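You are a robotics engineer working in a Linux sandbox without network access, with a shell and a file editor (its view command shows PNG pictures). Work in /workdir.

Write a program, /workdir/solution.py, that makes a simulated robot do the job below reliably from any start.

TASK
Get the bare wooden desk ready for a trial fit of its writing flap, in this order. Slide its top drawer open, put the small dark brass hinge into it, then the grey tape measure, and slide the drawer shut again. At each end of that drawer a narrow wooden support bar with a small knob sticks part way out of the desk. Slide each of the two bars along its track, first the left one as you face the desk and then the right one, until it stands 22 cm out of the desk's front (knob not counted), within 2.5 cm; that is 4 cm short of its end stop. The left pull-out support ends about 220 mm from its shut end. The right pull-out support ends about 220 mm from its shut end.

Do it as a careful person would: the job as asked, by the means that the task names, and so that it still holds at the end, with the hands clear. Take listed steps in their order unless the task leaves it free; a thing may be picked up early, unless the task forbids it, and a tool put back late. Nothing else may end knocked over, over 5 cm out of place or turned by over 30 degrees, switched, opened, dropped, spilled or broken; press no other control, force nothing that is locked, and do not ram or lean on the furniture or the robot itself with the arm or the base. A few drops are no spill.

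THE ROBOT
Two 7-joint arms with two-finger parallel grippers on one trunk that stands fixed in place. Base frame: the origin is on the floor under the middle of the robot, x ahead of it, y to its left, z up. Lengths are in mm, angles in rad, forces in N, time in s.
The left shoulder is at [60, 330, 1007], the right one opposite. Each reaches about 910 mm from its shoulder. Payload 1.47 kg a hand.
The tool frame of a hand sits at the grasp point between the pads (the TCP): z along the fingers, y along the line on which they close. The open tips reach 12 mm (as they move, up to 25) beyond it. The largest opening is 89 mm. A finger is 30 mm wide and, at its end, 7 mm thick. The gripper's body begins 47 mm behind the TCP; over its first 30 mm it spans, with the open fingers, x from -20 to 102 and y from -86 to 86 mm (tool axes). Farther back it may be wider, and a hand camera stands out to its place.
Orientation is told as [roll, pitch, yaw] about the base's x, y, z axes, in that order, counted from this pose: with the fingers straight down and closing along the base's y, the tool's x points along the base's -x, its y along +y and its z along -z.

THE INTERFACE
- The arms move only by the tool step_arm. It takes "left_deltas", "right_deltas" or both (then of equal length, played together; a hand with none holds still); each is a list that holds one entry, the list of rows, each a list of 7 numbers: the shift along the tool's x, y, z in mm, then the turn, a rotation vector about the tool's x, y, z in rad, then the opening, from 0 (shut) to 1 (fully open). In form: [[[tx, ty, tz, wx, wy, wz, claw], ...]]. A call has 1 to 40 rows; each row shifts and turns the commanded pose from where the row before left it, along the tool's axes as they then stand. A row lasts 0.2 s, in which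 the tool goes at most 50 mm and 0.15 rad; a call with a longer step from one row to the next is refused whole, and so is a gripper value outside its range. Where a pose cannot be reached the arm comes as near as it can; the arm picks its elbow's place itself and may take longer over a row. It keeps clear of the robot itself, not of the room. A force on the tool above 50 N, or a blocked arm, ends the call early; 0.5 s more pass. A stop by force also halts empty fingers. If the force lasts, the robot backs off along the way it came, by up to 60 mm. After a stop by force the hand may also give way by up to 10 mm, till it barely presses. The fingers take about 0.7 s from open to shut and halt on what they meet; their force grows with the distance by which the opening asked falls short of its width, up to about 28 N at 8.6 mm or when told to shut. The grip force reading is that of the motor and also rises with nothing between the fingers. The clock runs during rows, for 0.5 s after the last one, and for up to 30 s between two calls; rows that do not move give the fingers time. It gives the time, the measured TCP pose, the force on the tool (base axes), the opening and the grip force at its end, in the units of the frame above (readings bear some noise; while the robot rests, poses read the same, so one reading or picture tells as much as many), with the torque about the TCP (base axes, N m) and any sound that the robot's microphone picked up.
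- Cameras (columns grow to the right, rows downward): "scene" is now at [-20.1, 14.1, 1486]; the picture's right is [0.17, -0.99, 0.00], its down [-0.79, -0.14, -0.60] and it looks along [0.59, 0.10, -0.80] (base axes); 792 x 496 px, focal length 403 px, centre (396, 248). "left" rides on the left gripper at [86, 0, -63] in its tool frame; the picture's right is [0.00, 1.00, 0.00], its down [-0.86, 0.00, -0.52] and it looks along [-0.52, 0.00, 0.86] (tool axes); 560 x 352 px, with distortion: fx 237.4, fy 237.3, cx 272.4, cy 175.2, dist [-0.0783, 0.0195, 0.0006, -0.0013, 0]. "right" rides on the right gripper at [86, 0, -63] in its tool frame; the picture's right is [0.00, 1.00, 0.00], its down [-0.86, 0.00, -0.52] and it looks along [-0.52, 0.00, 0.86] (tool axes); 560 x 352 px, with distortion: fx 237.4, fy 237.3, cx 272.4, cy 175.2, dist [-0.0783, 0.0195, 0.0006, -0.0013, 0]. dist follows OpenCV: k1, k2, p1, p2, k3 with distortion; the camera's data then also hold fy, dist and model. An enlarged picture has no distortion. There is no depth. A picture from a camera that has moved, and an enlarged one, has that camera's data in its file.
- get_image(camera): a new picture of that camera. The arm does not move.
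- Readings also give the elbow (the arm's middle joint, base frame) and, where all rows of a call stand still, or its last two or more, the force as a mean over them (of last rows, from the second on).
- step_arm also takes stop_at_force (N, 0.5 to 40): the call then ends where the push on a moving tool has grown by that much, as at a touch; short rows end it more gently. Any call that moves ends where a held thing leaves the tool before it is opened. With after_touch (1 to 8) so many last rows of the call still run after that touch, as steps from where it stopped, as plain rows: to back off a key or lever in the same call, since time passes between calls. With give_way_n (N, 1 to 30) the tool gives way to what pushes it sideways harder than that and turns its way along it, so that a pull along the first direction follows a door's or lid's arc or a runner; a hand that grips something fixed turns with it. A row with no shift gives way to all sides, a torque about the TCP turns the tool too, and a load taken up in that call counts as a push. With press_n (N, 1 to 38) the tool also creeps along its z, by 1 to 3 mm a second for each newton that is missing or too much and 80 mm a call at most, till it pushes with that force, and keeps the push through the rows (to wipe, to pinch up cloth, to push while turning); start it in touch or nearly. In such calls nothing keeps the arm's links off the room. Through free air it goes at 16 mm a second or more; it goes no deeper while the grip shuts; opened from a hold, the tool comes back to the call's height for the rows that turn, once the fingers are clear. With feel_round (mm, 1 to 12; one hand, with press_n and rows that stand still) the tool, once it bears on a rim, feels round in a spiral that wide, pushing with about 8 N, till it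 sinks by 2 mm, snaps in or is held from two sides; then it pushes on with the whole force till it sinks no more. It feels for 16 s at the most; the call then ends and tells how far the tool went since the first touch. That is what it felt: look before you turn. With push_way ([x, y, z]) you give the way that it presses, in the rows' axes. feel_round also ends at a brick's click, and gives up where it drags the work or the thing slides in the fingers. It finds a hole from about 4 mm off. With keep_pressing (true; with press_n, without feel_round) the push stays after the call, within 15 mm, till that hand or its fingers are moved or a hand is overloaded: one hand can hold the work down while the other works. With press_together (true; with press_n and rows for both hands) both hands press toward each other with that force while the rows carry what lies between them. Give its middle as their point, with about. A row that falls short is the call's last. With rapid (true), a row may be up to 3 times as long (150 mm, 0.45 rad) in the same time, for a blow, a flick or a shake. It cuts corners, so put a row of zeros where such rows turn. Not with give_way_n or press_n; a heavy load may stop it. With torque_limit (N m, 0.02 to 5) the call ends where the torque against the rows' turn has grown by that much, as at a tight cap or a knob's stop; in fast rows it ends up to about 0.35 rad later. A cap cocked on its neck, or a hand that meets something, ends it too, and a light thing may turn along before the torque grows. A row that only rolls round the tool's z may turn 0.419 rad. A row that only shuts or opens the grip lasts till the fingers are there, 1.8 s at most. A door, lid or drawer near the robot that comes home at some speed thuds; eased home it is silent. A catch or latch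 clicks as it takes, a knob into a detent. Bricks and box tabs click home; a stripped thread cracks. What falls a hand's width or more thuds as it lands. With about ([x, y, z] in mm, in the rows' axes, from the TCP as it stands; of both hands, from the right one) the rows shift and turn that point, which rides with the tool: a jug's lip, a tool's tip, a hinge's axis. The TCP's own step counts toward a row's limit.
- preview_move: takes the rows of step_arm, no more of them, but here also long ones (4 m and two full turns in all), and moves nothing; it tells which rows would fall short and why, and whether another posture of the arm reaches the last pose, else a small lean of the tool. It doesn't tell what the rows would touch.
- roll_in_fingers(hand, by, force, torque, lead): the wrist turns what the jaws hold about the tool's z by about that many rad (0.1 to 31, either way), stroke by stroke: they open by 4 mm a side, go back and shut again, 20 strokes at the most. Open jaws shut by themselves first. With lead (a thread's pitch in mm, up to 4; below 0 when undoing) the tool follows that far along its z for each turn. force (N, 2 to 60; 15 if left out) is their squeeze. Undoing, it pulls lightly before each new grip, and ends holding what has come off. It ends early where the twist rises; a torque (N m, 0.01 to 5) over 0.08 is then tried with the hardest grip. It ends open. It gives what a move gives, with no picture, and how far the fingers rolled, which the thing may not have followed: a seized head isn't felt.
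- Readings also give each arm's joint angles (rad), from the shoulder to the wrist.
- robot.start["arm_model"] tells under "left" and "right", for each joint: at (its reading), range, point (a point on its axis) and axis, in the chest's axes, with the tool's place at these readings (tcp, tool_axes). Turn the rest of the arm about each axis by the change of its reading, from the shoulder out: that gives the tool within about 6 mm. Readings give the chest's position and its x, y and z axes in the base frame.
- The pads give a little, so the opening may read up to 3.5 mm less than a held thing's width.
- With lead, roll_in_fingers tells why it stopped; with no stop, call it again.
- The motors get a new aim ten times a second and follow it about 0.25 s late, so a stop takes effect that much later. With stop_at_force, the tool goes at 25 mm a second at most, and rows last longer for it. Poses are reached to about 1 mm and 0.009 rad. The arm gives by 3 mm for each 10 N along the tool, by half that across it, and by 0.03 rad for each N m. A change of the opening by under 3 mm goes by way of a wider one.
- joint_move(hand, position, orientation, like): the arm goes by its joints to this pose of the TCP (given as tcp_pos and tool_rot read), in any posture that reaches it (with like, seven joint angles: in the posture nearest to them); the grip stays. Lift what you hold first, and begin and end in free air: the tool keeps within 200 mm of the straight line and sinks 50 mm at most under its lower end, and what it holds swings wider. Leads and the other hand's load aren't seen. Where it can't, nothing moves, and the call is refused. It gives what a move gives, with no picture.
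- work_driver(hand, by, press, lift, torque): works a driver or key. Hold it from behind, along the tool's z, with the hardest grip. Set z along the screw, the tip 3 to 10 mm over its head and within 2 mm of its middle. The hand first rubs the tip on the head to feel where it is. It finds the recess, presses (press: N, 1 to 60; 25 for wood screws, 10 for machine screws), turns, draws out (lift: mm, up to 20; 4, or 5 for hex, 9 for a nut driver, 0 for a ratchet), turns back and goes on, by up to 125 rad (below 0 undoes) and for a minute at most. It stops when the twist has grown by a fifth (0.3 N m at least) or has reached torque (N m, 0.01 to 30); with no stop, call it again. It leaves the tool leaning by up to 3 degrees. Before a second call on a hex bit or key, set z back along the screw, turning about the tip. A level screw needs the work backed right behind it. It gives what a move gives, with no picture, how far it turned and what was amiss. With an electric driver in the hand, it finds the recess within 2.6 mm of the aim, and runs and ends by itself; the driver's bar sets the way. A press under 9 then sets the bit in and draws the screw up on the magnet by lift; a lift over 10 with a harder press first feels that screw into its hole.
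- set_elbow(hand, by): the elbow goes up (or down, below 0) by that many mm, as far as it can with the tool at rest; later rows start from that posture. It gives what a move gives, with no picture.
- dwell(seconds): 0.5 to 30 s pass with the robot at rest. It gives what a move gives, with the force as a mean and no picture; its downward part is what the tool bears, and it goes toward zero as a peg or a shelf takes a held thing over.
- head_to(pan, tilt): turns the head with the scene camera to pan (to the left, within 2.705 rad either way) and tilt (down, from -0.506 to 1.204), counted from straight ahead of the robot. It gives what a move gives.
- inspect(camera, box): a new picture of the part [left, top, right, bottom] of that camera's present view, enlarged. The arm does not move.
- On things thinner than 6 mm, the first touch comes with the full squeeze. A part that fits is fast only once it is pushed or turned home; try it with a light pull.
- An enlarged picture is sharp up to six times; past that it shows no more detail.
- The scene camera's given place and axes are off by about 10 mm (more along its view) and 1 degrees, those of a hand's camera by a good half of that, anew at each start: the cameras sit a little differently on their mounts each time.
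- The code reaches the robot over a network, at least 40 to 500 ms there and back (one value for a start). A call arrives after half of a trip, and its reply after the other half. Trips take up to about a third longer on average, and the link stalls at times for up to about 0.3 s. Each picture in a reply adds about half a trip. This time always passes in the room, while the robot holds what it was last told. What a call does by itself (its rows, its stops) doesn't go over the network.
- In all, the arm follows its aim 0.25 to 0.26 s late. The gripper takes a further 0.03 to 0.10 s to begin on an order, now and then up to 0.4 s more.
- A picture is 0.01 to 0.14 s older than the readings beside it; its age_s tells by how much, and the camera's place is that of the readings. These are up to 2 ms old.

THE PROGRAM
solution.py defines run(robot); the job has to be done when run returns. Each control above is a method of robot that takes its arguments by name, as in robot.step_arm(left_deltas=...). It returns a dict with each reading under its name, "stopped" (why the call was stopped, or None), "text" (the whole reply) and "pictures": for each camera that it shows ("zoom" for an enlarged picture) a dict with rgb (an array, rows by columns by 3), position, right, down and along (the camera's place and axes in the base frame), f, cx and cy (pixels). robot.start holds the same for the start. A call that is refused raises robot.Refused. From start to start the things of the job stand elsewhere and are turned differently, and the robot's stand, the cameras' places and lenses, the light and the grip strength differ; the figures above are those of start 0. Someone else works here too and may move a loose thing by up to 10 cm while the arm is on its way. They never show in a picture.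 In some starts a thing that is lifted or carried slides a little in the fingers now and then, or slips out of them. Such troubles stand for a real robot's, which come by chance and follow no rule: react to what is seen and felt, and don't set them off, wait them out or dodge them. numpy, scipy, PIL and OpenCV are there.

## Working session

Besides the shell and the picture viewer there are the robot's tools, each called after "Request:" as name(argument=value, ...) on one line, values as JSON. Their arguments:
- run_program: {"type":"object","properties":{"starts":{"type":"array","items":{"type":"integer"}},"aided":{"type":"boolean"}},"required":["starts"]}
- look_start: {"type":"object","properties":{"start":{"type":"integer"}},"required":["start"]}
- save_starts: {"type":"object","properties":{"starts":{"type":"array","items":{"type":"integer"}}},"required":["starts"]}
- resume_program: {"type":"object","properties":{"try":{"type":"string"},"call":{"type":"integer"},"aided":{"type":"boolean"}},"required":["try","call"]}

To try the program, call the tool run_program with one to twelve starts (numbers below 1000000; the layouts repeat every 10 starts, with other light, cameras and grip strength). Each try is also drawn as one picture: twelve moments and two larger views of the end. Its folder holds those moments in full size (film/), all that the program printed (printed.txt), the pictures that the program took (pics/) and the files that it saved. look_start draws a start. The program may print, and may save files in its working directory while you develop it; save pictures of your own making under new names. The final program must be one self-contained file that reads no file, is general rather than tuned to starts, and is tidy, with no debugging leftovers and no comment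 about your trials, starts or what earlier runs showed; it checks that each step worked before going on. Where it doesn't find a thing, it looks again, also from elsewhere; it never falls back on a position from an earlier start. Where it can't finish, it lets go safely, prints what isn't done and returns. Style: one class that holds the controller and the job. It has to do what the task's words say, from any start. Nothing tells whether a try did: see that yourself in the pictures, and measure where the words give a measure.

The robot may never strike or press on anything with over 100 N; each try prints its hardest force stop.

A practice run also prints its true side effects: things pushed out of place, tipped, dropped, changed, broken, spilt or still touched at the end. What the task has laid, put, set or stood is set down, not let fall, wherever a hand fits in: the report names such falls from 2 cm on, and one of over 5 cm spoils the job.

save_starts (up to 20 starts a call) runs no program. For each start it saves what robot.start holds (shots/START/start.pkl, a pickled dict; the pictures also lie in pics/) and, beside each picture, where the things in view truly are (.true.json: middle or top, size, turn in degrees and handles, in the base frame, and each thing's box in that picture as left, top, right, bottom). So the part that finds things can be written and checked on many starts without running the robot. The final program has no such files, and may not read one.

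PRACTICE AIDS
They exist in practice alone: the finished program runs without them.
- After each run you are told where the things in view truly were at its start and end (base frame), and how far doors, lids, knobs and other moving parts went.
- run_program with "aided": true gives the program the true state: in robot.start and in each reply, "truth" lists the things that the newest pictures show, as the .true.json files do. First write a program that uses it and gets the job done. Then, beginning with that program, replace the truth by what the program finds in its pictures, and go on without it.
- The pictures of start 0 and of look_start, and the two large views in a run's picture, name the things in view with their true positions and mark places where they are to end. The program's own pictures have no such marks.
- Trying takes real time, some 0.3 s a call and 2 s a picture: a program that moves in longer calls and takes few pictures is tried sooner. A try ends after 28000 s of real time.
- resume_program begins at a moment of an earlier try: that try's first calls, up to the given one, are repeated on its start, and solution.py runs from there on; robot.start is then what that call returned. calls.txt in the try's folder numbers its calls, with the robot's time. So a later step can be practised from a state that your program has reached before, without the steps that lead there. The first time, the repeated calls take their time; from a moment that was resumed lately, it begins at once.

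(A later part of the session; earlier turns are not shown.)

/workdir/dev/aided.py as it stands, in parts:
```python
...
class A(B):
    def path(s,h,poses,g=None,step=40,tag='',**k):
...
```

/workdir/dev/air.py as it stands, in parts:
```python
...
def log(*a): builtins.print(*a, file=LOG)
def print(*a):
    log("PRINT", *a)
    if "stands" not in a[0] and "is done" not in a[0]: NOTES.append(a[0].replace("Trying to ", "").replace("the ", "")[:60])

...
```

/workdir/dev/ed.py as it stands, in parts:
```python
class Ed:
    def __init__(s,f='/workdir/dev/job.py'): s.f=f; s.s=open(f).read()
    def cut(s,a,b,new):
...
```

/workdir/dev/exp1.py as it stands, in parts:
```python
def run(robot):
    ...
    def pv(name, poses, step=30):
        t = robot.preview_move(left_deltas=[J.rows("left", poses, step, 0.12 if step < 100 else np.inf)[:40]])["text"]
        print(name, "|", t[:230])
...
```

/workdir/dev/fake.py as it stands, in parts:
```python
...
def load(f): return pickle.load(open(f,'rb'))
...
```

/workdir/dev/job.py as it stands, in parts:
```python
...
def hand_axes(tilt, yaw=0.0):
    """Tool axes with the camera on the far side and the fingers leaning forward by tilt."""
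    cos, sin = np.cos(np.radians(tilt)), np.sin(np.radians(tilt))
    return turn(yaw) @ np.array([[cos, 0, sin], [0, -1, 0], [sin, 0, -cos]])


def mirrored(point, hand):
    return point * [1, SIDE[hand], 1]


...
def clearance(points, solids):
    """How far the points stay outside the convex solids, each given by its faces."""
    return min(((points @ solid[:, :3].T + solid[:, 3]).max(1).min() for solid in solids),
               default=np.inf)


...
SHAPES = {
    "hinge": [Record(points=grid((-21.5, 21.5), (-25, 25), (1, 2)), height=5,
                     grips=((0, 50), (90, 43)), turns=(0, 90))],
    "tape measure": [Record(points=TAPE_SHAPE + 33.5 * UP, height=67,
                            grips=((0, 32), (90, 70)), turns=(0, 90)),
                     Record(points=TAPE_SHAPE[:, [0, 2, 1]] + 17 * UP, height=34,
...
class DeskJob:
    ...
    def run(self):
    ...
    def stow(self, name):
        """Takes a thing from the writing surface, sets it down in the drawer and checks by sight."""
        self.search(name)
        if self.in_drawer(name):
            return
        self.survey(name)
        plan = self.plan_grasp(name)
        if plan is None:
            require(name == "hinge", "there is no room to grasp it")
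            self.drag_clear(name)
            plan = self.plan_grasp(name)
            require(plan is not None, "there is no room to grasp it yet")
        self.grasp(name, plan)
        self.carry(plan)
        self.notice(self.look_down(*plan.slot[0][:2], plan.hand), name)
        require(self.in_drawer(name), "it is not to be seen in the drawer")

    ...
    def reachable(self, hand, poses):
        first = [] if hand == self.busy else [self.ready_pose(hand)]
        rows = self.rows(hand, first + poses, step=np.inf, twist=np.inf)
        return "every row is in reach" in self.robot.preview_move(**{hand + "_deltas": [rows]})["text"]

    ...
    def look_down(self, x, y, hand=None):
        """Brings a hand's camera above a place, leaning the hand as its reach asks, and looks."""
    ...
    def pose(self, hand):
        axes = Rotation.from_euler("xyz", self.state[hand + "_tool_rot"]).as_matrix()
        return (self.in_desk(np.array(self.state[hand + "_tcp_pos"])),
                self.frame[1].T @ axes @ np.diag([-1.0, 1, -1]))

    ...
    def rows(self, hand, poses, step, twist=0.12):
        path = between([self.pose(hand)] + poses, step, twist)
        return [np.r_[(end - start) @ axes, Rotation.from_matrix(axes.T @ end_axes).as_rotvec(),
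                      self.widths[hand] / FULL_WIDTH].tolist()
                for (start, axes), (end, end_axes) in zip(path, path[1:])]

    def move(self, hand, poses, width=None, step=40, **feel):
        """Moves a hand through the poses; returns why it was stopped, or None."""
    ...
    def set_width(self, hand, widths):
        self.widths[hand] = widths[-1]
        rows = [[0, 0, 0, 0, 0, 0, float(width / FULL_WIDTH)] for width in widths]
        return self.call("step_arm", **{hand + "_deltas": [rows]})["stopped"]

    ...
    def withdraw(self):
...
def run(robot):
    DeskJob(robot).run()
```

```bash
cd /workdir; L=runs/030_start9/log.txt; grep -c . $L; awk '/^#####/{on=($2==565&&$3==217)} on' $L | cut -c1-230 | head -60; awk '/^#####/{on=($2==610&&$3==30)} on' $L | awk '/left bar/{p=1} p' | cut -c1-230 | head -24; grep -c "out of reach" $L
```

```text
1609
##### 565 217 0
== find the desk
== open the top drawer
t2192 see_drawer_knob/look_down/take_up l [-234.  113. 1048.] tilt 0 [-0.28 -0.74  0.2   2.42  0.13  1.46 -0.15] [ -90.  278. 1256.] 
t2196 slide_drawer/see_drawer_knob/look_down l [ -10. -211.  888.] tilt 36 [-1.51 -0.48  2.12  2.18 -0.07  0.21  0.83] [  96.  166. 1252.] 
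t2199 <module>/open_drawer/slide_drawer l [ -44. -210.  691.] tilt 45 [-1.56 -1.1   2.35  2.21  0.15 -0.32  1.11] [  93.   52. 1107.] 
t2202 slide_drawer/touch/touch l [ -25. -210.  693.] tilt 45 [-1.62 -1.1   2.35  2.17  0.13 -0.3   1.09] [ 111.   53. 1105.] 
t2203 <module>/open_drawer/slide_drawer l [ -30. -209.  694.] tilt 45 [-1.6  -1.1   2.35  2.18  0.13 -0.31  1.09] [ 104.   50. 1106.] 
t2208 slide_drawer/pinch/set_width l [ -30. -209.  694.] tilt 45 [-1.6  -1.1   2.35  2.18  0.13 -0.31  1.09] [ 104.   50. 1106.] 
t2212 <module>/open_drawer/slide_drawer l [-232. -206.  695.] tilt 45 [-0.87 -1.05  2.3   2.58  0.44 -0.17  1.28] [ -80.   95. 1123.] 
t2214 slide_drawer/let_go/set_width l [-229. -205.  697.] tilt 45 [-0.87 -1.05  2.29  2.58  0.45 -0.17  1.29] [ -85.   96. 1124.] 
t2215 open_drawer/slide_drawer/let_go l [-227. -200.  701.] tilt 46 [-0.87 -1.05  2.29  2.59  0.45 -0.16  1.28] [ -86.  100. 1124.] stopped in row 2 (left hand): the arm was blocked (forearm on the robo
PRINT Trying to open the top drawer: stopped in row 2 (left hand): the arm was blocked (forearm on the robot's body); the commanded pose is now the measured one.
t2216 leave/let_go/set_width l [-227. -200.  701.] tilt 46 [-0.87 -1.05  2.29  2.59  0.45 -0.16  1.28] [ -86.  100. 1124.] 
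t2218 withdraw/leave/let_go l [-227. -200.  701.] tilt 46 [-0.87 -1.05  2.29  2.59  0.45 -0.16  1.28] [ -86.  100. 1124.] stopped in row 1 (left hand): the arm was blocked (arm near the robot'
PRINT Trying to park the left hand: stopped in row 1 (left hand): the arm was blocked (arm near the robot's body); the commanded pose is now the measured one.
t2219 leave/let_go/set_width l [-227. -200.  701.] tilt 46 [-0.87 -1.05  2.29  2.59  0.45 -0.16  1.28] [ -86.  100. 1124.] 
t2220 withdraw/leave/let_go l [-227. -200.  701.] tilt 46 [-0.87 -1.05  2.29  2.59  0.45 -0.16  1.28] [ -86.  100. 1124.] stopped in row 1 (left hand): the arm was blocked (arm near the robot'
PRINT Trying to park the left hand: stopped in row 1 (left hand): the arm was blocked (arm near the robot's body); the commanded pose is now the measured one.
t2221 leave/let_go/set_width l [-227. -200.  701.] tilt 46 [-0.87 -1.05  2.29  2.59  0.45 -0.16  1.28] [ -86.  100. 1124.] 
t2223 withdraw/leave/let_go l [-227. -200.  701.] tilt 46 [-0.87 -1.05  2.29  2.59  0.45 -0.16  1.28] [ -86.  100. 1124.] stopped in row 1 (left hand): the arm was blocked (arm near the robot'
PRINT Trying to park the left hand: stopped in row 1 (left hand): the arm was blocked (arm near the robot's body); the commanded pose is now the measured one.
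== open the top drawer
t2225 slide_drawer/see_drawer_knob/look_down l [-243. -208.  883.] tilt 16 [-0.22 -0.42  1.2   2.53  0.28  0.62  0.76] [ -30.  258. 1278.] 
t2228 <module>/withdraw/leave l [-236.  109. 1055.] tilt 0 [-0.15 -0.74  0.12  2.41  0.07  1.47 -0.07] [ -93.  298. 1261.] 
t2230 withdraw/leave/park l [-354.  352. 1050.] tilt 0 [-0.48 -0.75 -0.37  2.38 -0.25  1.47 -0.73] [ -91.  274. 1251.] 
== put the hinge into the drawer
== put the tape measure into the drawer
== shut the top drawer
t2234 see_drawer_knob/look_down/take_up l [-236.  114. 1052.] tilt 0 [-0.28 -0.74  0.19  2.41  0.13  1.47 -0.15] [ -92.  279. 1258.] 
t2237 slide_drawer/see_drawer_knob/look_down l [-242. -208.  881.] tilt 16 [-0.34 -0.55  1.32  2.52  0.48  0.66  0.62] [ -56.  236. 1262.] 
t2240 _run_code/<module>/slide_drawer l [-243. -212.  695.] tilt 45 [-0.82 -1.06  2.13  2.59 -0.32 -0.15  1.95] [ -94.  101. 1125.] 
t2242 slide_drawer/touch/touch l [-228. -209.  693.] tilt 45 [-0.87 -1.08  2.13  2.58 -0.33 -0.19  1.93] [ -80.   93. 1123.] 
t2244 _run_code/<module>/slide_drawer l [-233. -210.  693.] tilt 45 [-0.85 -1.08  2.13  2.58 -0.32 -0.19  1.94] [ -84.   94. 1119.] 
t2248 slide_drawer/pinch/set_width l [-233. -210.  693.] tilt 45 [-0.85 -1.09  2.13  2.59 -0.32 -0.2   1.94] [ -85.   94. 1119.] 
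t2252 _run_code/<module>/slide_drawer l [ -57. -210.  693.] tilt 45 [-1.45 -1.18  2.15  2.23 -0.43 -0.33  1.73] [  67.   44. 1095.] 
t2261 slide_drawer/touch/touch l [ -34. -210.  694.] tilt 45 [-1.52 -1.18  2.16  2.17 -0.45 -0.32  1.7 ] [  90.   49. 1095.] 
t2264 slide_drawer/touch/touch l [ -28. -209.  694.] tilt 45 [-1.54 -1.18  2.16  2.15 -0.45 -0.32  1.7 ] [  99.   49. 1094.] 
t2265 slide_drawer/let_go/set_width l [ -29. -210.  694.] tilt 45 [-1.54 -1.18  2.16  2.15 -0.45 -0.32  1.7 ] [  99.   49. 1094.] 
t2268 <module>/slide_drawer/let_go l [ -41. -210.  884.] tilt 10 [-2.11 -0.34  2.72  1.93  0.04  0.76  0.61] [ 154.  216. 1266.] 
t2270 slide_drawer/see_drawer_knob/look_down l [  -3. -209.  885.] tilt 37 [-1.7  -0.41  2.28  2.15 -0.41  0.21  1.09] [ 118.  188. 1260.] 
t2274 <module>/withdraw/leave l [-237.  109. 1053.] tilt 0 [-2.03  1.04  2.51  2.37 -0.55  1.7   0.68] [ -12.  551. 1189.] 
t2278 withdraw/leave/park l [-354.  353. 1050.] tilt 0 [-0.49 -0.74 -0.36  2.38 -0.24  1.47 -0.73] [ -92.  271. 1257.] 
== slide the left bar out
t2281 see_bar_knob/look_down/take_up l [-236.  114. 1052.] tilt 0 [-0.28 -0.75  0.19  2.41  0.13  1.47 -0.15] [ -92.  278. 1256.] 
t2285 slide_bar/see_bar_knob/look_down l [-231.  386.  884.] tilt 14 [-0.4  -0.28 -0.46  2.62  0.1   0.61 -0.93] [  16.  336. 1301.] 
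t2287 _run_code/<module>/slide_bar l [-138.  388.  731.] tilt 15 [-0.35  0.4  -0.24  2.37  0.99  0.28 -1.5 ] [ 207.  401. 1258.] 
t2289 slide_bar/touch/touch l [-129.  388.  700.] tilt 15 [-0.43  0.51 -0.14  2.3   1.12  0.23 -1.64] [ 229.  413. 1240.] 
t2293 slide_bar/pinch/set_width l [-129.  388.  700.] tilt 15 [-0.43  0.51 -0.14  2.3   1.12  0.23 -1.64] [ 229.  413. 1240.] 
t2296 _run_code/<module>/slide_bar l [-249.  388.  700.] tilt 15 [-0.64  0.36 -0.1   2.54  1.37  0.21 -2.08] [ 178.  426. 1262.] 
t2298 slide_bar/let_go/set_width l [-249.  389.  700.] tilt 15 [-0.64  0.36 -0.1   2.54  1.36  0.21 -2.08] [ 178.  426. 1262.] 
t2300 <module>/slide_bar/let_go l [-263.  389.  885.] tilt 10 [-0.64 -0.31 -0.28  2.64  0.07  0.69 -0.96] [  19.  316. 1302.] 
t2302 slide_bar/see_bar_knob/look_down l [-326.  389.  884.] tilt 10 [-0.73 -0.45 -0.36  2.73  0.    0.75 -1.06] [ -14.  288. 1292.] 
PRINT The left bar stands 220 mm out.
t2304 <module>/withdraw/leave l [-234.  112. 1051.] tilt 0 [-0.49 -0.78  0.34  2.4   0.23  1.49 -0.27] [ -84.  233. 1250.] 
t2306 withdraw/leave/park l [-355.  353. 1050.] tilt 0 [-0.48 -0.74 -0.37  2.38 -0.24  1.47 -0.74] [ -94.  274. 1257.] 
== slide the right bar out
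t2309 see_bar_knob/look_down/take_up r [-236. -549. 1050.] tilt 0 [-0.28 -0.74  0.18  2.42  0.13  1.46 -0.15] [ -91. -275. 1255.] 
t2311 slide_bar/see_bar_knob/look_down r [-236. -387.  885.] tilt 10 [-0.07 -0.68  0.71  2.81  0.48  0.79  0.23] [ -89. -282. 1259.] 
t2314 _run_code/<module>/slide_bar r [-137. -386.  733.] tilt 15 [-2.17 -0.31  2.72  2.67  0.29 -0.04  0.29] [ 152. -233. 1274.] 
== slide the left bar out
t2922 see_bar_knob/look_down/take_up l [-282.  300. 1050.] tilt 0 [-0.29 -0.76  0.2   2.42  0.14  1.46 -0.16] [ -97.  270. 1256.] 
t2925 slide_bar/see_bar_knob/look_down l [-237.  389.  886.] tilt 10 [-0.35 -0.5   0.05  2.81  0.11  0.68 -0.39] [ -27.  297. 1289.] 
t2927 _run_code/<module>/slide_bar l [-136.  389.  730.] tilt 15 [-0.34  0.32  0.19  2.6   0.48 -0.03 -0.65] [ 196.  367. 1270.] 
t2930 slide_bar/touch/touch l [-130.  387.  701.] tilt 15 [-0.38  0.45  0.24  2.55  0.48 -0.12 -0.66] [ 223.  383. 1250.] 
t2933 slide_bar/pinch/set_width l [-130.  387.  701.] tilt 15 [-0.38  0.45  0.23  2.55  0.48 -0.12 -0.66] [ 223.  383. 1250.] 
t2936 _run_code/<module>/slide_bar l [-250.  386.  701.] tilt 15 [-0.85  0.36  0.56  2.94  0.27 -0.36 -0.61] [ 176.  420. 1266.] 
t2938 slide_bar/let_go/set_width l [-250.  387.  701.] tilt 15 [-0.84  0.36  0.55  2.94  0.28 -0.36 -0.62] [ 175.  418. 1264.] 
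t2940 <module>/slide_bar/let_go l [-260.  387.  733.] tilt 15 [-1.07  0.14  0.7   3.02  0.   -0.23 -0.38] [ 131.  386. 1293.] stopped in row 3 (left hand): the arm was blocked (arm near the robot'
PRINT Trying to slide the left bar out: stopped in row 3 (left hand): the arm was blocked (arm near the robot's body); the commanded pose is now the measured one.
t2941 leave/let_go/set_width l [-261.  387.  733.] tilt 15 [-1.07  0.14  0.7   3.02  0.   -0.23 -0.38] [ 131.  384. 1293.] 
t2945 withdraw/leave/let_go l [-274.  387.  884.] tilt 10 [ 1.25  0.59 -1.99  2.51 -2.29 -0.95  1.84] [ 153.  207. 1263.] 
t2947 <module>/withdraw/leave l [-280.  296. 1052.] tilt 0 [ 1.45  0.79 -2.17  2.08 -2.51 -1.58  2.25] [ 124.  148. 1236.] 
t2954 withdraw/leave/park l [-400.  540. 1050.] tilt 0 [-0.48 -0.74 -0.37  2.38 -0.25  1.48 -0.73] [ -91.  270. 1257.] 
== slide the left bar out
t2958 see_bar_knob/look_down/take_up l [-279.  303. 1050.] tilt 0 [-0.28 -0.74  0.19  2.42  0.12  1.46 -0.15] [ -89.  275. 1257.] 
t2960 slide_bar/see_bar_knob/look_down l [-236.  384.  885.] tilt 10 [-0.34 -0.51  0.06  2.82  0.13  0.67 -0.38] [ -31.  294. 1289.] 
t2962 _run_code/<module>/slide_bar l [-138.  388.  731.] tilt 15 [-0.34  0.32  0.2   2.6   0.5  -0.04 -0.67] [ 195.  365. 1268.] 
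t2965 slide_bar/touch/touch l [-130.  388.  700.] tilt 15 [-0.39  0.46  0.25  2.55  0.49 -0.12 -0.68] [ 226.  386. 1247.] 
t2971 slide_bar/pinch/set_width l [-130.  388.  700.] tilt 15 [-0.38  0.46  0.24  2.55  0.5  -0.13 -0.67] [ 227.  384. 1247.] 
t2974 _run_code/<module>/slide_bar l [-250.  389.  700.] tilt 15 [-0.85  0.36  0.55  2.93  0.29 -0.36 -0.64] [ 177.  420. 1266.] 
t2975 slide_bar/let_go/set_width l [-250.  389.  700.] tilt 15 [-0.85  0.36  0.55  2.93  0.29 -0.36 -0.64] [ 177.  420. 1266.] 
t2979 <module>/slide_bar/let_go l [-263.  389.  885.] tilt 10 [-2.61  0.93  2.24  2.83 -0.83  0.97  0.29] [-106.  474. 1210.] 
t2980 slide_bar/see_bar_knob/look_down l [-326.  386.  886.] tilt 10 [-2.81  1.28  2.32  2.99 -0.83  1.21  0.23] [-183.  454. 1125.] 
2
```

```bash
cd /workdir && python3 - <<'E'
import pickle,numpy as np
np.set_printoptions(precision=3,suppress=True,linewidth=200)
s=pickle.load(open('shots/0/start.pkl','rb'))
m=s['arm_model']
print(m.keys())
for h in ('left','right'):
    print(h, m[h].keys() if isinstance(m[h],dict) else type(m[h]))
    print(m[h])
print([k for k in s])
E
ls v; grep -c '^t' runs/030_start9/log.txt; grep "out of reach" runs/030_start9/log.txt | cut -c1-400
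```

```text
dict_keys(['left', 'right'])
left dict_keys(['at', 'range', 'point', 'axis', 'slides', 'tcp', 'tool_axes'])
{'at': [-0.99519, -0.59847, 0.758, 2.14431, 0.40003, 1.46608, 2.76582], 'range': [[-3.05433, 3.05433], [-2.02458, 2.05949], [-3.05433, 3.05433], [-0.05236, 3.15905], [-3.05433, 3.05433], [-1.65806, 3.10669], [-3.05433, 3.05433]], 'point': [[60.0, 330.0, 0.0], [60.0, 330.0, 0.0], [-29.9, 191.5, 242.1], [17.6, 198.3, 263.5], [352.4, 297.9, 298.7], [352.4, 297.9, 298.7], [423.1, 325.8, 201.7]], 'axis': [[0.0, 0.0, -1.0], [-0.8388, 0.5444, 0.0], [0.3067, 0.4726, -0.8261], [-0.3, 0.8717, 0.3873], [-0.9252, -0.3649, 0.1046], [-0.3669, 0.9303, 0.0001], [0.0002, 0.0, 1.0]], 'slides': [False, False, False, False, False, False, False], 'tcp': [423.1, 325.8, 51.9], 'tool_axes': [[-1.0, 0.0001, 0.0002], [0.0001, 1.0, 0.0], [-0.0002, 0.0, -1.0]]}
right dict_keys(['at', 'range', 'point', 'axis', 'slides', 'tcp', 'tool_axes'])
{'at': [0.48049, 0.12619, 0.20822, 1.68337, -0.02688, 1.33465, -2.44765], 'range': [[-3.05433, 3.05433], [-2.02458, 2.05949], [-3.05433, 3.05433], [-0.05236, 3.15905], [-3.05433, 3.05433], [-1.65806, 3.10669], [-3.05433, 3.05433]], 'point': [[60.0, -330.0, 0.0], [60.0, -330.0, 0.0], [92.7, -313.0, 290.7], [132.9, -279.8, 284.2], [404.3, -57.0, 279.5], [404.3, -57.0, 279.5], [462.7, -8.4, 182.5]], 'axis': [[0.0, 0.0, 1.0], [-0.4622, 0.8868, 0.0], [0.1116, 0.0582, 0.992], [-0.634, 0.7729, 0.026], [0.7478, 0.6214, -0.2338], [-0.6391, 0.7691, -0.0001], [0.0002, 0.0001, -1.0]], 'slides': [False, False, False, False, False, False, False], 'tcp': [462.8, -8.4, 32.7], 'tool_axes': [[-1.0, 0.0007, -0.0002], [0.0007, 1.0, 0.0001], [0.0002, 0.0001, -1.0]]}
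['stopped', 'text', 'time', 'left_tcp_pos', 'left_tool_rot', 'left_ft_force', 'left_moment', 'left_grip_width', 'left_grasp_force', 'left_joint angles', 'left_elbow', 'right_tcp_pos', 'right_tool_rot', 'right_ft_force', 'right_moment', 'right_grip_width', 'right_grasp_force', 'right_joint angles', 'right_elbow', 'chest position', 'chest axes', 'head pan, tilt', 'pictures', 'arm_model']
a.png
b.png
brief.py
carry.py
feat.py
joints.py
m1.py
mc.py
mc2.py
mc_h.pkl
mc_h.txt
mc_t.pkl
mc_t.txt
mch.txt
mct.txt
mont.py
rel.py
s26.png
s27.png
scores.py
t1.py
t2.py
t3.py
t4.py
t5.py
t6.py
tab.py
u1.py
u2.pkl
u2.py
u3.py
u4.py
u5.pkl
u5.py
u6.py
u7.py
1313
t1360 _run_code/<module>/slide_bar l [-245.  386.  700.] tilt 15 [-0.87  0.4   0.71  3.07  0.39 -0.53 -0.6 ] [ 182.  424. 1264.]  left hand out of reach, approached as far as the arm can: row 10 (row 10: the arm would meet the robot's body; short by 5.0 mm and 0.0 rad)
t1396 _run_code/<module>/slide_bar r [-234. -388.  701.] tilt 15 [-1.02  0.42  0.83  3.02  0.54 -0.5  -0.79] [ 169. -442. 1259.]  right hand out of reach, approached as far as the arm can: row 9 (row 9: the arm would meet the robot's body; short by 2.0 mm and 0.0 rad)
```

```bash
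cd /workdir && cat > v/arm.py <<'E'
import pickle,re,numpy as np
from scipy.spatial.transform import Rotation as Rot
np.set_printoptions(precision=2,suppress=True,linewidth=200)
M=pickle.load(open('/workdir/shots/0/start.pkl','rb'))['arm_model']
def rod(a,t):
    K=np.array([[0,-a[2],a[1]],[a[2],0,-a[0]],[-a[1],a[0],0]]); return np.eye(3)+np.sin(t)*K+(1-np.cos(t))*K@K
class Arm:
    def __init__(s,h):
        m=M[h]; s.at=np.array(m['at']); s.P=np.array(m['point'])+[0,0,1007]; s.A=np.array(m['axis']); s.A/=np.linalg.norm(s.A,axis=1)[:,None]
        s.t=np.array(m['tcp'])+[0,0,1007]; s.T=Rot.from_matrix(np.array(m['tool_axes']).T).as_matrix(); s.rng=np.array(m['range'])
    def fk(s,q):
        R=np.eye(3); p=np.zeros(3); P=[];A=[]
        for i in range(7):
            pi=R@s.P[i]+p; ai=R@s.A[i]; P.append(pi);A.append(ai)
            r=rod(ai,q[i]-s.at[i]); R=r@R; p=r@(p-pi)+pi
        t=R@s.t+p; P=np.array(P);A=np.array(A)
        J=np.vstack([np.cross(A,t-P).T/1000,A.T])
        return t,R@s.T,J,P
    def follow(s,q,p1,R1,step=10,bias=None,W=None):
        q=np.array(q,float); p0,R0,_,_=s.fk(q); w=Rot.from_matrix(R1@R0.T).as_rotvec()
        n=int(max(np.linalg.norm(p1-p0)/step,np.linalg.norm(w)/0.03,1))+1; qs=[]
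        for k in range(1,n+1):
            pt=p0+(p1-p0)*k/n; Rt=Rot.from_rotvec(w*k/n).as_matrix()@R0
            for it in range(3):
                p,R,J,_=s.fk(q); e=np.r_[(pt-p)/1000,Rot.from_matrix(Rt@R.T).as_rotvec()]
                Jw=J if W is None else J*W
                dq=Jw.T@np.linalg.solve(J@Jw.T+1e-6*np.eye(6),e)
                q=q+dq
            qs.append(q.copy())
        return np.array(qs)
ARM={'l':Arm('left'),'r':Arm('right')}
def parse(f):
    out=[]
    for l in open(f):
        m=re.match(r't(\d+) (\S+) ([lr]) \[(.*?)\] tilt (\d+) \[(.*?)\] \[(.*?)\](.*)',l)
        if m: out.append(dict(t=int(m[1]),who=m[2],h=m[3],q=np.array(m[6].split(),float),el=np.array(m[7].split(),float),note=m[8].strip()))
    return out
E
cat > v/arm1.py <<'E'
import sys; sys.path.insert(0,'/workdir/v')
from arm import *
L=parse('/workdir/runs/030_start9/log.txt'); last={}
n=0
for r in L[:int(sys.argv[1])]:
    h=r['h']; a=ARM[h]
    if h in last and 'park' not in r['who'] and 'let_go' not in r['who'] and 'set_width' not in r['who'] and 'touch' not in r['who']:
        p,R,J,P=a.fk(r['q']); q=a.follow(last[h]['q'],p,R)[-1]
        nv=np.linalg.svd(J)[2][-1]
        print(r['who'][-26:].ljust(26),h,r['t']-last[h]['t'],last[h]['q'],'->',r['q'],'err',r['q']-q, 'el', (P[3]-a.fk(q)[3][3]).round(0))
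    last[h]=r
E
python3 v/arm1.py 115
```

```text
/see_drawer_knob/look_down l 3 [-0.29 -0.75  0.2   2.42  0.13  1.46 -0.15] -> [-0.46  0.12  0.67  2.37 -0.8   0.23  0.92] err [ 0.03 -0.   -0.03  0.    0.01 -0.   -0.01] el [-0. -2.  0.]
>/open_drawer/slide_drawer l 2 [-0.46  0.12  0.67  2.37 -0.8   0.23  0.92] -> [-0.28  0.65  0.53  2.31 -2.6   0.66  2.57] err [ 0.02 -0.01 -0.02 -0.   -0.   -0.01  0.02] el [-1. -4.  1.]
>/open_drawer/slide_drawer l 1 [-0.27  0.69  0.52  2.24 -2.57  0.64  2.53] -> [-0.28  0.68  0.53  2.25 -2.57  0.62  2.53] err [-0.  0.  0.  0.  0.  0. -0.] el [ 0.  1. -0.]
>/open_drawer/slide_drawer l 3 [-0.28  0.68  0.53  2.25 -2.57  0.63  2.53] -> [-0.25  0.46  0.74  2.88 -2.51  1.02  2.86] err [-0.02  0.01  0.02  0.   -0.    0.01 -0.01] el [ 1.  3. -1.]
/see_drawer_knob/look_down l 1 [-1.16 -0.71  1.24  2.44 -2.3  -0.95  2.69] -> [-1.14 -0.71  1.21  2.46 -2.31 -0.95  2.68] err [ 0.  0.  0. -0. -0.  0.  0.] el [0. 0. 0.]
<module>/withdraw/leave    l 2 [-1.14 -0.71  1.21  2.46 -2.31 -0.95  2.68] -> [-1.42 -0.49  0.97  2.03 -2.73 -1.42  2.56] err [-0. -0.  0.  0.  0. -0. -0.] el [ 0. -0. -0.]
wer_knob/look_down/take_up l 2 [-0.49 -0.74 -0.36  2.38 -0.24  1.47 -0.74] -> [-0.29 -0.75  0.2   2.42  0.13  1.46 -0.15] err [ 0.01  0.   -0.01  0.   -0.01 -0.    0.01] el [-0.  3.  0.]
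/see_drawer_knob/look_down l 2 [-0.29 -0.75  0.2   2.42  0.13  1.46 -0.15] -> [-0.07 -0.73  0.62  2.86  0.47  0.8   0.13] err [-0. -0.  0. -0.  0.  0. -0.] el [-0. -0. -0.]
code/<module>/slide_drawer l 4 [-0.07 -0.73  0.62  2.86  0.47  0.8   0.13] -> [ 2.57 -0.68 -2.19  2.93 -2.57  1.22  2.67] err [ 4.01  0.41 -4.82 -0.04 -2.98  2.22  1.45] el [209. 359. 115.]
code/<module>/slide_drawer l 1 [ 2.52 -0.66 -2.19  2.9  -2.58  1.16  2.64] -> [ 2.53 -0.67 -2.19  2.91 -2.57  1.18  2.64] err [-0. -0.  0.  0. -0.  0. -0.] el [ 0.  1. -0.]
code/<module>/slide_drawer l 4 [ 2.53 -0.67 -2.19  2.91 -2.57  1.18  2.64] -> [ 2.47 -0.86 -2.27  2.38 -2.57  0.85  2.27] err [-0.07 -0.06  0.06  0.01 -0.    0.04 -0.07] el [ -0.  19. -12.]
/see_drawer_knob/look_down l 2 [ 2.1  -0.49 -1.75  2.18 -0.75  0.82  0.79] -> [ 2.18 -0.3  -1.94  2.31 -1.14  0.4   1.16] err [-0. -0.  0. -0. -0.  0.  0.] el [ 0.  0. -0.]
<module>/withdraw/leave    l 2 [ 2.18 -0.3  -1.94  2.31 -1.14  0.4   1.16] -> [ 1.06 -1.02 -0.63  2.38 -0.54  1.66  0.64] err [-0.  0.  0.  0.  0. -0. -0.] el [-1. -1.  1.]
bar_knob/look_down/take_up l 3 [-0.48 -0.74 -0.37  2.38 -0.25  1.47 -0.74] -> [-0.27 -0.74  0.19  2.42  0.13  1.45 -0.15] err [ 0.02  0.   -0.01  0.   -0.01 -0.    0.01] el [-0.  3.  0.]
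bar/see_bar_knob/look_down l 3 [-0.27 -0.74  0.19  2.42  0.13  1.45 -0.15] -> [-0.3  -0.64  0.14  2.89  0.17  0.72 -0.3 ] err [-0.01 -0.    0.01 -0.    0.01  0.   -0.01] el [ 0. -2. -0.]
un_code/<module>/slide_bar l 3 [-0.3  -0.64  0.14  2.89  0.17  0.72 -0.3 ] -> [-0.3   0.27  0.25  2.7   0.47 -0.1  -0.55] err [ 0.01  0.    0.01 -0.01  0.11  0.   -0.09] el [ 1. -2. -0.]
un_code/<module>/slide_bar l 3 [-0.29  0.42  0.25  2.64  0.47 -0.19 -0.55] -> [-0.67  0.35  0.49  3.02  0.23 -0.46 -0.44] err [ 0.02 -0.   -0.02  0.   -0.02  0.    0.02] el [ 0. -2.  0.]
bar/see_bar_knob/look_down l 2 [ 0.28 -0.88 -0.56  2.96 -0.54  0.87  0.19] -> [ 0.13 -1.27 -0.5   3.1  -0.51  1.14  0.11] err [-0.01  0.    0.01  0.    0.01 -0.   -0.  ] el [-0. -2.  1.]
<module>/withdraw/leave    l 1 [ 0.13 -1.27 -0.5   3.1  -0.51  1.14  0.11] -> [ 0.46 -0.77 -0.31  2.4  -0.21  1.49  0.25] err [ 0.01 -0.   -0.01 -0.   -0.    0.    0.01] el [ 0.  2. -0.]
bar/see_bar_knob/look_down r 3 [-0.28 -0.75  0.19  2.41  0.13  1.47 -0.15] -> [-0.33 -0.61  0.1   2.88  0.14  0.71 -0.35] err [-0.01 -0.    0.01 -0.    0.01  0.   -0.01] el [ 0.  1. -0.]
un_code/<module>/slide_bar r 2 [-0.33 -0.61  0.1   2.88  0.14  0.71 -0.35] -> [-0.36  0.29  0.27  2.68  0.52 -0.09 -0.63] err [ 0.    0.    0.   -0.    0.02  0.   -0.01] el [ 0.  0. -0.]
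un_code/<module>/slide_bar r 3 [-0.36  0.43  0.28  2.63  0.5  -0.18 -0.63] -> [-0.78  0.35  0.54  3.01  0.25 -0.45 -0.53] err [ 0.02 -0.   -0.02  0.   -0.02  0.    0.02] el [0. 2. 0.]
bar/see_bar_knob/look_down r 1 [ 0.45 -0.99 -0.8   2.92 -0.77  0.98  0.3 ] -> [ 0.23 -1.35 -0.69  3.07 -0.72  1.24  0.2 ] err [ 0. -0. -0. -0. -0.  0.  0.] el [ 0. -0. -0.]
<module>/withdraw/leave    r 3 [ 0.23 -1.35 -0.69  3.07 -0.72  1.24  0.2 ] -> [ 0.65 -0.83 -0.43  2.4  -0.31  1.52  0.37] err [-0.  0.  0.  0.  0. -0. -0.] el [-0.  1.  0.]
wer_knob/look_down/take_up l 32 [-0.49 -0.74 -0.37  2.38 -0.24  1.47 -0.74] -> [-0.28 -0.75  0.19  2.42  0.13  1.46 -0.15] err [ 0.02  0.   -0.01  0.   -0.01 -0.    0.01] el [-1.  4.  1.]
/see_drawer_knob/look_down l 3 [-0.28 -0.75  0.19  2.42  0.13  1.46 -0.15] -> [-0.48  0.18  0.77  2.3  -1.    0.3   1.15] err [ 0. -0. -0.  0.  0. -0. -0.] el [-0. -0.  0.]
>/open_drawer/slide_drawer l 3 [-0.48  0.18  0.77  2.3  -1.    0.3   1.15] -> [-0.22  0.7   0.57  2.27 -2.48  0.7   2.5 ] err [ 0.04 -0.02 -0.04 -0.   -0.   -0.02  0.03] el [-2. -8.  3.]
>/open_drawer/slide_drawer l 2 [-0.23  0.72  0.56  2.22 -2.48  0.67  2.48] -> [-0.23  0.72  0.56  2.23 -2.48  0.68  2.49] err [ 0. -0. -0. -0. -0. -0.  0.] el [-0. -0.  0.]
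>/open_drawer/slide_drawer l 4 [-0.23  0.71  0.56  2.23 -2.48  0.68  2.48] -> [-0.15  0.52  0.79  2.81 -2.37  1.05  2.83] err [-0.02  0.01  0.01  0.   -0.    0.01 -0.01] el [ 2.  3. -1.]
/see_drawer_knob/look_down l 2 [ 0.71 -0.5  -0.12  2.81 -0.24  0.71  0.77] -> [ 0.7  -0.52 -0.12  2.81 -0.24  0.72  0.77] err [-0.  0.  0.  0.  0. -0. -0.] el [-0. -0.  0.]
<module>/withdraw/leave    l 2 [ 0.7  -0.52 -0.12  2.81 -0.24  0.72  0.77] -> [ 0.56 -0.81 -0.39  2.41 -0.27  1.5   0.3 ] err [-0.  0.  0.  0.  0. -0. -0.] el [-0. -1.  0.]
wer_knob/look_down/take_up l 2 [-0.48 -0.74 -0.37  2.38 -0.25  1.47 -0.74] -> [-0.28 -0.73  0.19  2.41  0.13  1.46 -0.14] err [ 0.01  0.   -0.01  0.   -0.01 -0.    0.01] el [-0.  2.  0.]
/see_drawer_knob/look_down l 3 [-0.28 -0.73  0.19  2.41  0.13  1.46 -0.14] -> [-0.07 -0.67  0.72  2.81  0.48  0.78  0.24] err [-0. -0.  0. -0.  0.  0. -0.] el [-0. -1. -0.]
code/<module>/slide_drawer l 3 [-0.07 -0.67  0.72  2.81  0.48  0.78  0.24] -> [-0.06  0.47  0.75  2.84 -2.35  1.03  2.89] err [ 1.2   1.49 -1.81 -0.1  -2.77  1.83  1.64] el [224. 243. 128.]
code/<module>/slide_drawer l 1 [-0.08  0.48  0.71  2.8  -2.38  1.01  2.86] -> [-0.07  0.48  0.71  2.81 -2.39  1.02  2.87] err [ 0. -0. -0. -0.  0. -0.  0.] el [-0. -1.  0.]
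code/<module>/slide_drawer l 3 [-0.08  0.48  0.71  2.81 -2.39  1.    2.87] -> [-0.19  0.67  0.54  2.31 -2.5   0.71  2.56] err [-0.02  0.01  0.02  0.    0.    0.01 -0.01] el [ 1.  4. -1.]
/see_drawer_knob/look_down l 2 [-0.55  0.23  0.92  2.16 -0.37  0.71  0.61] -> [-0.41  0.15  0.7   2.33 -0.94  0.28  1.12] err [ 0.01 -0.   -0.01  0.    0.   -0.   -0.  ] el [-0. -1.  0.]
<module>/withdraw/leave    l 4 [-0.41  0.15  0.7   2.33 -0.94  0.28  1.12] -> [-0.29 -0.74  0.2   2.41  0.14  1.47 -0.15] err [-0. -0.  0. -0.  0.  0. -0.] el [ 0. -1. -0.]
wer_knob/look_down/take_up l 2 [-0.48 -0.74 -0.37  2.38 -0.24  1.47 -0.74] -> [-0.28 -0.75  0.2   2.43  0.13  1.45 -0.15] err [ 0.01  0.   -0.01  0.   -0.01 -0.    0.01] el [-0.  2.  0.]
/see_drawer_knob/look_down l 3 [-0.28 -0.75  0.2   2.43  0.13  1.45 -0.15] -> [-0.5   0.16  0.79  2.32 -0.94  0.3   1.11] err [ 0. -0. -0.  0.  0. -0. -0.] el [-0. -0.  0.]
code/<module>/slide_drawer l 3 [-0.5   0.16  0.79  2.32 -0.94  0.3   1.11] -> [-0.25  0.7   0.59  2.28 -2.48  0.72  2.5 ] err [ 0.02 -0.01 -0.01 -0.   -0.   -0.01  0.01] el [-1. -3.  1.]
code/<module>/slide_drawer l 1 [-0.24  0.72  0.58  2.24 -2.47  0.71  2.47] -> [-0.26  0.71  0.59  2.26 -2.49  0.7   2.48] err [-0.01  0.    0.01  0.    0.    0.   -0.  ] el [ 0.  1. -0.]
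/see_drawer_knob/look_down l 1 [-0.6   0.24  0.98  2.16 -0.41  0.72  0.64] -> [-0.44  0.18  0.73  2.3  -1.    0.29  1.16] err [ 0.01 -0.   -0.01  0.    0.   -0.   -0.  ] el [-0. -0.  0.]
<module>/withdraw/leave    l 3 [-0.44  0.18  0.73  2.3  -1.    0.29  1.16] -> [-0.33 -0.74  0.22  2.41  0.16  1.46 -0.18] err [ 0.  0. -0.  0. -0. -0.  0.] el [-0.  1.  0.]
bar_knob/look_down/take_up l 3 [-0.48 -0.74 -0.37  2.38 -0.24  1.47 -0.73] -> [-0.28 -0.76  0.19  2.42  0.13  1.46 -0.15] err [ 0.01  0.   -0.01  0.   -0.01 -0.    0.01] el [-0.  3.  0.]
bar/see_bar_knob/look_down l 2 [-0.28 -0.76  0.19  2.42  0.13  1.46 -0.15] -> [-0.25 -0.66  0.23  2.91  0.23  0.72 -0.23] err [-0.01 -0.    0.01 -0.    0.01  0.   -0.  ] el [ 0. -1. -0.]
un_code/<module>/slide_bar l 3 [-0.25 -0.66  0.23  2.91  0.23  0.72 -0.23] -> [-0.08  0.27 -0.02  2.72 -0.3  -0.12  0.21] err [-0.    0.   -0.01 -0.   -0.03  0.    0.02] el [ 0.  0. -0.]
un_code/<module>/slide_bar l 3 [-0.01  0.4  -0.09  2.66 -0.28 -0.19  0.2 ] -> [ 0.09  0.3  -0.22  3.04 -0.23 -0.47  0.1 ] err [-0. -0.  0.  0.  0.  0. -0.] el [-0.  0.  0.]
bar/see_bar_knob/look_down l 2 [-0.1  -0.82  0.07  3.    0.08  0.78 -0.1 ] -> [-0.11 -1.26  0.04  3.14  0.06  1.09 -0.12] err [ 0.  0. -0.  0. -0. -0.  0.] el [-0.  0.  0.]
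<module>/withdraw/leave    l 2 [-0.11 -1.26  0.04  3.14  0.06  1.09 -0.12] -> [-0.11 -0.73  0.07  2.42  0.04  1.45 -0.06] err [ 0.01  0.   -0.01  0.   -0.01 -0.    0.01] el [-0.  3.  0.]
bar_knob/look_down/take_up r 133 [-0.48 -0.74 -0.37  2.38 -0.25  1.47 -0.73] -> [-0.29 -0.75  0.2   2.42  0.14  1.47 -0.16] err [-0. -0.  0. -0.  0.  0. -0.] el [ 0.  1. -0.]
bar/see_bar_knob/look_down r 2 [-0.29 -0.75  0.2   2.42  0.14  1.47 -0.16] -> [-0.36 -0.55 -0.01  2.85  0.09  0.69 -0.43] err [ 0.02 -0.   -0.02  0.   -0.02 -0.    0.01] el [-1. -3. -0.]
un_code/<module>/slide_bar r 2 [-0.36 -0.55 -0.01  2.85  0.09  0.69 -0.43] -> [-0.36  0.31  0.24  2.6   0.92 -0.04 -1.07] err [ 0.03  0.   -0.02 -0.01  0.05  0.01 -0.04] el [ 1.  3. -0.]
un_code/<module>/slide_bar r 3 [-0.47  0.44  0.35  2.54  0.94 -0.13 -1.13] -> [-1.22  0.45  0.91  2.94  0.65 -0.42 -1.05] err [ 0.02 -0.01 -0.02  0.01 -0.04  0.01  0.03] el [1. 3. 2.]
bar/see_bar_knob/look_down r 2 [-1.76  1.18  1.99  2.58  1.98 -1.33 -2.25] -> [-2.    1.21  2.15  2.76  2.09 -1.31 -2.29] err [-0.04 -0.06  0.01 -0.01  0.03  0.06 -0.04] el [-7. 10. 17.]
<module>/withdraw/leave    r 2 [-2.    1.21  2.15  2.76  2.09 -1.31 -2.29] -> [-1.41  0.82  2.17  2.09  2.49 -1.59 -2.21] err [ 0.01  0.01  0.    0.   -0.01 -0.01  0.01] el [ 2. -1. -2.]
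wer_knob/look_down/take_up r 2 [-0.48 -0.74 -0.37  2.38 -0.25  1.47 -0.73] -> [-0.28 -0.73  0.2   2.4   0.13  1.46 -0.14] err [ 0.01  0.   -0.01  0.   -0.   -0.    0.  ] el [-0. -2.  0.]
/see_drawer_knob/look_down r 3 [-0.28 -0.73  0.2   2.4   0.13  1.46 -0.14] -> [-0.5   0.14  0.76  2.34 -0.9   0.27  1.05] err [-0.  0.  0. -0. -0.  0.  0.] el [ 0. -0. -0.]
>/open_drawer/slide_drawer r 3 [-0.5   0.14  0.76  2.34 -0.9   0.27  1.05] -> [-0.28  0.7   0.58  2.29 -2.54  0.7   2.51] err [ 0.02 -0.01 -0.02 -0.   -0.   -0.01  0.01] el [-1.  4.  1.]
>/open_drawer/slide_drawer r 1 [-0.28  0.72  0.58  2.24 -2.52  0.68  2.48] -> [-0.28  0.71  0.58  2.25 -2.5   0.68  2.47] err [-0.  0.  0.  0.  0.  0. -0.] el [ 0. -0. -0.]
>/open_drawer/slide_drawer r 4 [-0.28  0.71  0.58  2.25 -2.5   0.68  2.47] -> [-0.24  0.51  0.79  2.85 -2.45  1.05  2.83] err [-0.01  0.01  0.01  0.   -0.    0.01 -0.01] el [ 1. -2. -1.]
```

```bash
cd /workdir && cat > v/simarm.py <<'E'
"""Offline arm: plays the job's motions with a least-motion IK and records clearances."""
import sys; sys.path.insert(0,'/workdir/v')
import numpy as np, importlib.util
from arm import *
def load(f='/workdir/dev/job.py'):
    spec=importlib.util.spec_from_file_location('job',f); m=importlib.util.module_from_spec(spec); spec.loader.exec_module(m); return m
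D=np.diag([-1.,1,-1])
def ik(a,q,p,R):
    return a.follow(q,p,R,step=5)[-1]
def swivel(a,q,ang,sgn):
    """self-motion from q until the elbow has swung by ang degrees round the shoulder-wrist line (positive: outward)"""
    q=np.array(q,float); p,R,J,P=a.fk(q); S=P[1]; ax=P[5]-S; ax/=np.linalg.norm(ax)
    def A(q):
        P=a.fk(q)[3]; ax=P[5]-S; ax/=np.linalg.norm(ax); e=P[3]-S; up=np.array([0,0,1.])-ax[2]*ax; up/=np.linalg.norm(up); side=np.cross(up,ax)*sgn
        return np.degrees(np.arctan2(e@side,e@up))
    for i in range(2000):
        d=ang-A(q)
        if abs(d)<0.3: break
        n=np.linalg.svd(a.fk(q)[2])[2][-1]; g=(A(q+1e-3*n)-A(q))/1e-3
        q=ik(a,q+n*np.clip(d/g,-0.03,0.03),p,R)
    return q
def segdist(a,b,c,d):
    t=np.linspace(0,1,12)[:,None]; X=a+(b-a)*t; u=d-c; s=np.clip((X-c)@u/(u@u),0,1); return np.linalg.norm(X-c-s[:,None]*u,axis=1).min()
class Sim:
    class Refused(Exception): pass
    def __init__(s,like):
        s.q={h:np.array(like[h],float) for h in ('left','right')}; s.w={'left':89.,'right':89.}; s.rec=[]; s.label=''; s.start=s.read()
    def read(s):
        r={'stopped':None,'text':'every row is in reach','time':0}
        for h,q in s.q.items():
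            p,R,J,P=ARM[h[0]].fk(q); r[h+'_tcp_pos']=p; r[h+'_tool_rot']=Rot.from_matrix(R@D).as_euler('xyz'); r[h+'_grip_width']=s.w[h]; r[h+'_joint angles']=q; r[h+'_elbow']=P[3]
        return r
    def preview_move(s,**k): return {'text':'every row is in reach'}
    def joint_move(s,hand,position,orientation,like):
        s.q[hand]=ik(ARM[hand[0]],like,np.array(position),Rot.from_euler('xyz',orientation).as_matrix()@D); return s.read()
    def step_arm(s,**k):
        h='left' if 'left_deltas' in k else 'right'; a=ARM[h[0]]; p,R,_,_=a.fk(s.q[h]); rows=np.array(k[h+'_deltas'][0]); p0,R0=p,R
        f=sys._getframe(1); who=[]
        while f and len(who)<2:
            if f.f_code.co_name not in ('call','move','go','touch','set_width'): who.append(f.f_code.co_name)
            f=f.f_back
        for i,row in enumerate(rows):
            p=p+R@row[:3]; R=R@Rot.from_rotvec(row[3:6]).as_matrix()
            if i==len(rows)-1 or np.linalg.norm(p-p0)>12 or np.abs(R-R0).max()>0.03:
                qs=a.follow(s.q[h],p,R,step=15); rate=np.abs(qs[-1]-s.q[h]).max()/max(np.linalg.norm(p-p0)/50,np.abs(R-R0).max()/0.15,0.3)
                s.q[h]=qs[-1]; p0,R0=p,R; t,T,J,P=a.fk(s.q[h]); s.rec.append((s.label,who[1]+'/'+who[0],h,s.q[h].copy(),P,t,T,rate))
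        s.w[h]=rows[-1][6]*89; return s.read()
def measures(rec,job,frame):
    """per sample: joint margin, neck clearance, own-base clearance, desk clearance, joint rate"""
    out=[]
    for label,who,h,q,P,t,T,rate in rec:
        a=ARM[h[0]]; mg=np.minimum(q-a.rng[:,0],a.rng[:,1]-q); mg[3]+=0.3
        neck=min(segdist(P[3],P[5],np.array([-20,0,700.]),np.array([-20,0,1500.])),segdist(P[1],P[3],np.array([-20,0,700.]),np.array([-20,0,1500.])))
        base=segdist(P[3]+(P[5]-P[3])*0.45,P[5],P[1]-[0,0,267],P[1]+[0,0,30])
        X=(P[3]+(P[5]-P[3])*np.linspace(0,1,6)[:,None]-frame[0])@frame[1]
        out.append((mg.min(),neck,base,job.clearance(X,job.DESK_SOLIDS),rate,abs(q[1])))
    return np.array(out)
def make(job):
    class Air(job.DeskJob):
        def __init__(self,robot,x,y,things):
            super().__init__(robot); self.frame=(np.array([x,y,0.]),np.eye(3)); self.bars={h:100 for h in job.SIDE}; self.stowed={}; self.lay=things; self.notes=[]
        def touch(self,hand,pose,step=2,force=3):
            who=sys._getframe(1).f_code.co_name
            meets=who in ('slide_drawer','carry','drag_clear') and step!=5 or (who=='grasp' and step==2)
            way=pose[0]-self.pose(hand)[0]
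            if meets: pose=(pose[0]-way/np.linalg.norm(way)*{'slide_drawer':9,'carry':15,'grasp':5,'drag_clear':6}[who],pose[1])
            self.move(hand,[pose],step=15); return meets
        def pinch(self,hand,size,tolerance): self.set_width(hand,[size])
        def look(self,hand,calibrate=False): return None
        def see_drawer_knob(self,hand,knob,out):
            self.look_down(25-out,knob[1],hand); return knob-out*job.AHEAD
        def see_bar_knob(self,hand,out):
            knob=job.mirrored(job.BAR_KNOB,hand); self.look_down(knob[0]-out-15,knob[1],hand)
            if out>200: self.bars[hand]=out
            return knob-self.bars[hand]*job.AHEAD
        def notice(self,view,name):
            for n,(x,y,yaw) in self.lay.items():
                self.things[n]=job.Record(place=np.array([-90,y,job.DRAWER_FLOOR] if n in self.stowed else [x,y,job.DESK_TOP],float),yaw=yaw,shape=job.SHAPES[n][0],score=1)
            return True
        def locate(self,view,name,known=None): return known
        def carry(self,plan):
            super().carry(plan); self.stowed[plan.kind[0]]=1
        def find_desk(self):
            for hand in job.SIDE:
                knob=job.mirrored(job.DRAWER_KNOB,hand); self.look_down(60,knob[1],hand); self.see_drawer_knob(hand,knob,0)
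        def attempt(self,label,step):
            self.robot.label=label.replace('slide the ','').replace('put the ','')[:5]
            try: step()
            except RuntimeError as e: self.notes.append(label+': '+str(e))
            self.carrying=False; self.withdraw(); return True
    job.print=lambda *a:None
    return Air
NOMINAL={'hinge':(91,90,0.),'tape measure':(90,0,0.),'dish':(105,250,0.)}
def play(job,Air,x,y,things=NOMINAL):
    like={h:ik(ARM[h[0]],job.PARKED_JOINTS,job.mirrored(job.PARKED,h),job.hand_axes(0)) for h in job.SIDE}
    r=Sim(like); A=Air(r,x,y,things); A.run(); return r.rec,measures(r.rec,job,A.frame),A.notes
E
cat > v/sw1.py <<'E'
import sys,time; sys.path.insert(0,'/workdir/v')
from simarm import *
job=load(); Air=make(job); base=list(job.PARKED_JOINTS)
a=ARM['l']; q0=ik(a,base,job.PARKED,job.hand_axes(0)); print(q0, ik(ARM['r'],base,job.mirrored(job.PARKED,'right'),job.hand_axes(0)))
for ang in (-10,0,15,30,45,60,75):
    q=swivel(a,q0,ang,1); print(ang,q,a.fk(q)[3][3])
t=time.time(); rec,m,notes=play(job,Air,565,217); print(time.time()-t,len(rec),notes)
for k,name in enumerate(('margin','neck','base','desk')):
    i=m[:,k].argmin(); print(name,m[i,k].round(2),rec[i][:4],rec[i][4][3])
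# the known blocks
for h,q in (('left',[-0.87,-1.05,2.29,2.59,0.45,-0.16,1.28]),('left',[-1.649,-1.028,2.697,2.934,0.436,-1.056,1.03]),('left',[-1.07,0.14,0.7,3.02,0,-0.23,-0.38]),('left',[-0.87,0.4,0.71,3.07,0.39,-0.53,-0.6]),('right',[-1.02,0.42,0.83,3.02,0.54,-0.5,-0.79]),('left',[-0.11,-1.26,0.04,3.14,0.06,1.09,-0.12]),('left',[0.09,0.3,-0.22,3.04,-0.23,-0.47,0.1])):
    q=np.array(q); t,T,J,P=ARM[h[0]].fk(q); print(q,measures([('','',h,q,P,t,T,0)],job,(np.array([590,0,0]),np.eye(3)))[0],P[5].round(0),t.round(0))
E
python3 v/sw1.py
```

```text
[-0.49 -0.74 -0.36  2.38 -0.24  1.47 -0.74] [-0.49 -0.74 -0.36  2.38 -0.24  1.47 -0.74]
-10 [-1.23 -0.69  0.16  2.39  0.1   1.44 -1.13] [  19.52  189.27 1266.1 ]
0 [-1.01 -0.68 -0.    2.39  0.    1.43 -1.01] [ -15.74  208.84 1268.08]
15 [-0.68 -0.7  -0.24  2.39 -0.15  1.45 -0.84] [ -64.79  245.18 1263.53]
30 [-0.37 -0.77 -0.44  2.38 -0.3   1.49 -0.67] [-106.91  288.64 1249.91]
45 [-0.11 -0.88 -0.59  2.36 -0.44  1.57 -0.51] [-139.89  337.94 1227.36]
60 [ 0.12 -1.01 -0.68  2.34 -0.57  1.67 -0.35] [-160.96  390.49 1196.99]
75 [ 0.33 -1.16 -0.73  2.32 -0.68  1.8  -0.2 ] [-168.27  445.47 1159.11]
0.9593267440795898 404 []
margin 0.11 ('hinge', 'stow/grasp', 'left', array([-0.66,  0.62,  0.68,  2.2 , -2.94,  0.63,  2.61])) [ 240.46  428.67 1222.11]
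neck 62.46 ('open ', 'open_drawer/slide_drawer', 'left', array([-1.19, -1.08,  2.29,  2.46,  0.21, -0.29,  1.28])) [  -4.24   60.44 1115.57]
base 140.84 ('right', 'see_bar_knob/look_down', 'right', array([ 0.07, -1.21,  0.82,  2.97,  0.75,  1.16,  0.22])) [-204.02 -311.18 1143.17]
desk 244.62 ('shut ', 'attempt/slide_drawer', 'left', array([-1.63, -1.08,  2.43,  2.17,  0.39, -0.31,  0.84])) [ 109.6    55.43 1110.57]
[-0.87 -1.05  2.29  2.59  0.45 -0.16  1.28] [  0.76  93.31 241.35 445.11   0.     1.05] [145.  83. 858.] [338.  17. 699.]
[-1.65 -1.03  2.7   2.93  0.44 -1.06  1.03] [  0.36 136.56 110.78 439.23   0.     1.03] [151. 267. 840.] [354. 202. 693.]
[-1.07  0.14  0.7   3.02  0.   -0.23 -0.38] [  0.44 339.56 141.31 403.3    0.     0.14] [216. 386. 952.] [348. 416. 731.]
[-0.87  0.4   0.71  3.07  0.39 -0.53 -0.6 ] [  0.39 339.56 134.96 402.57   0.     0.4 ] [196. 335. 922.] [319. 377. 699.]
[-1.02  0.42  0.83  3.02  0.54 -0.5  -0.79] [  0.44 339.56 147.11 389.38   0.     0.42] [ 215. -341.  926.] [ 330. -398.  702.]
[-0.11 -1.26  0.04  3.14  0.06  1.09 -0.12] [  0.32 315.92  86.86 556.06   0.     1.26] [ 147.  334. 1116.] [264. 344. 886.]
[ 0.09  0.3  -0.22  3.04 -0.23 -0.47  0.1 ] [  0.42 339.56 142.23 395.52   0.     0.3 ] [204. 353. 922.] [343. 343. 704.]
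```

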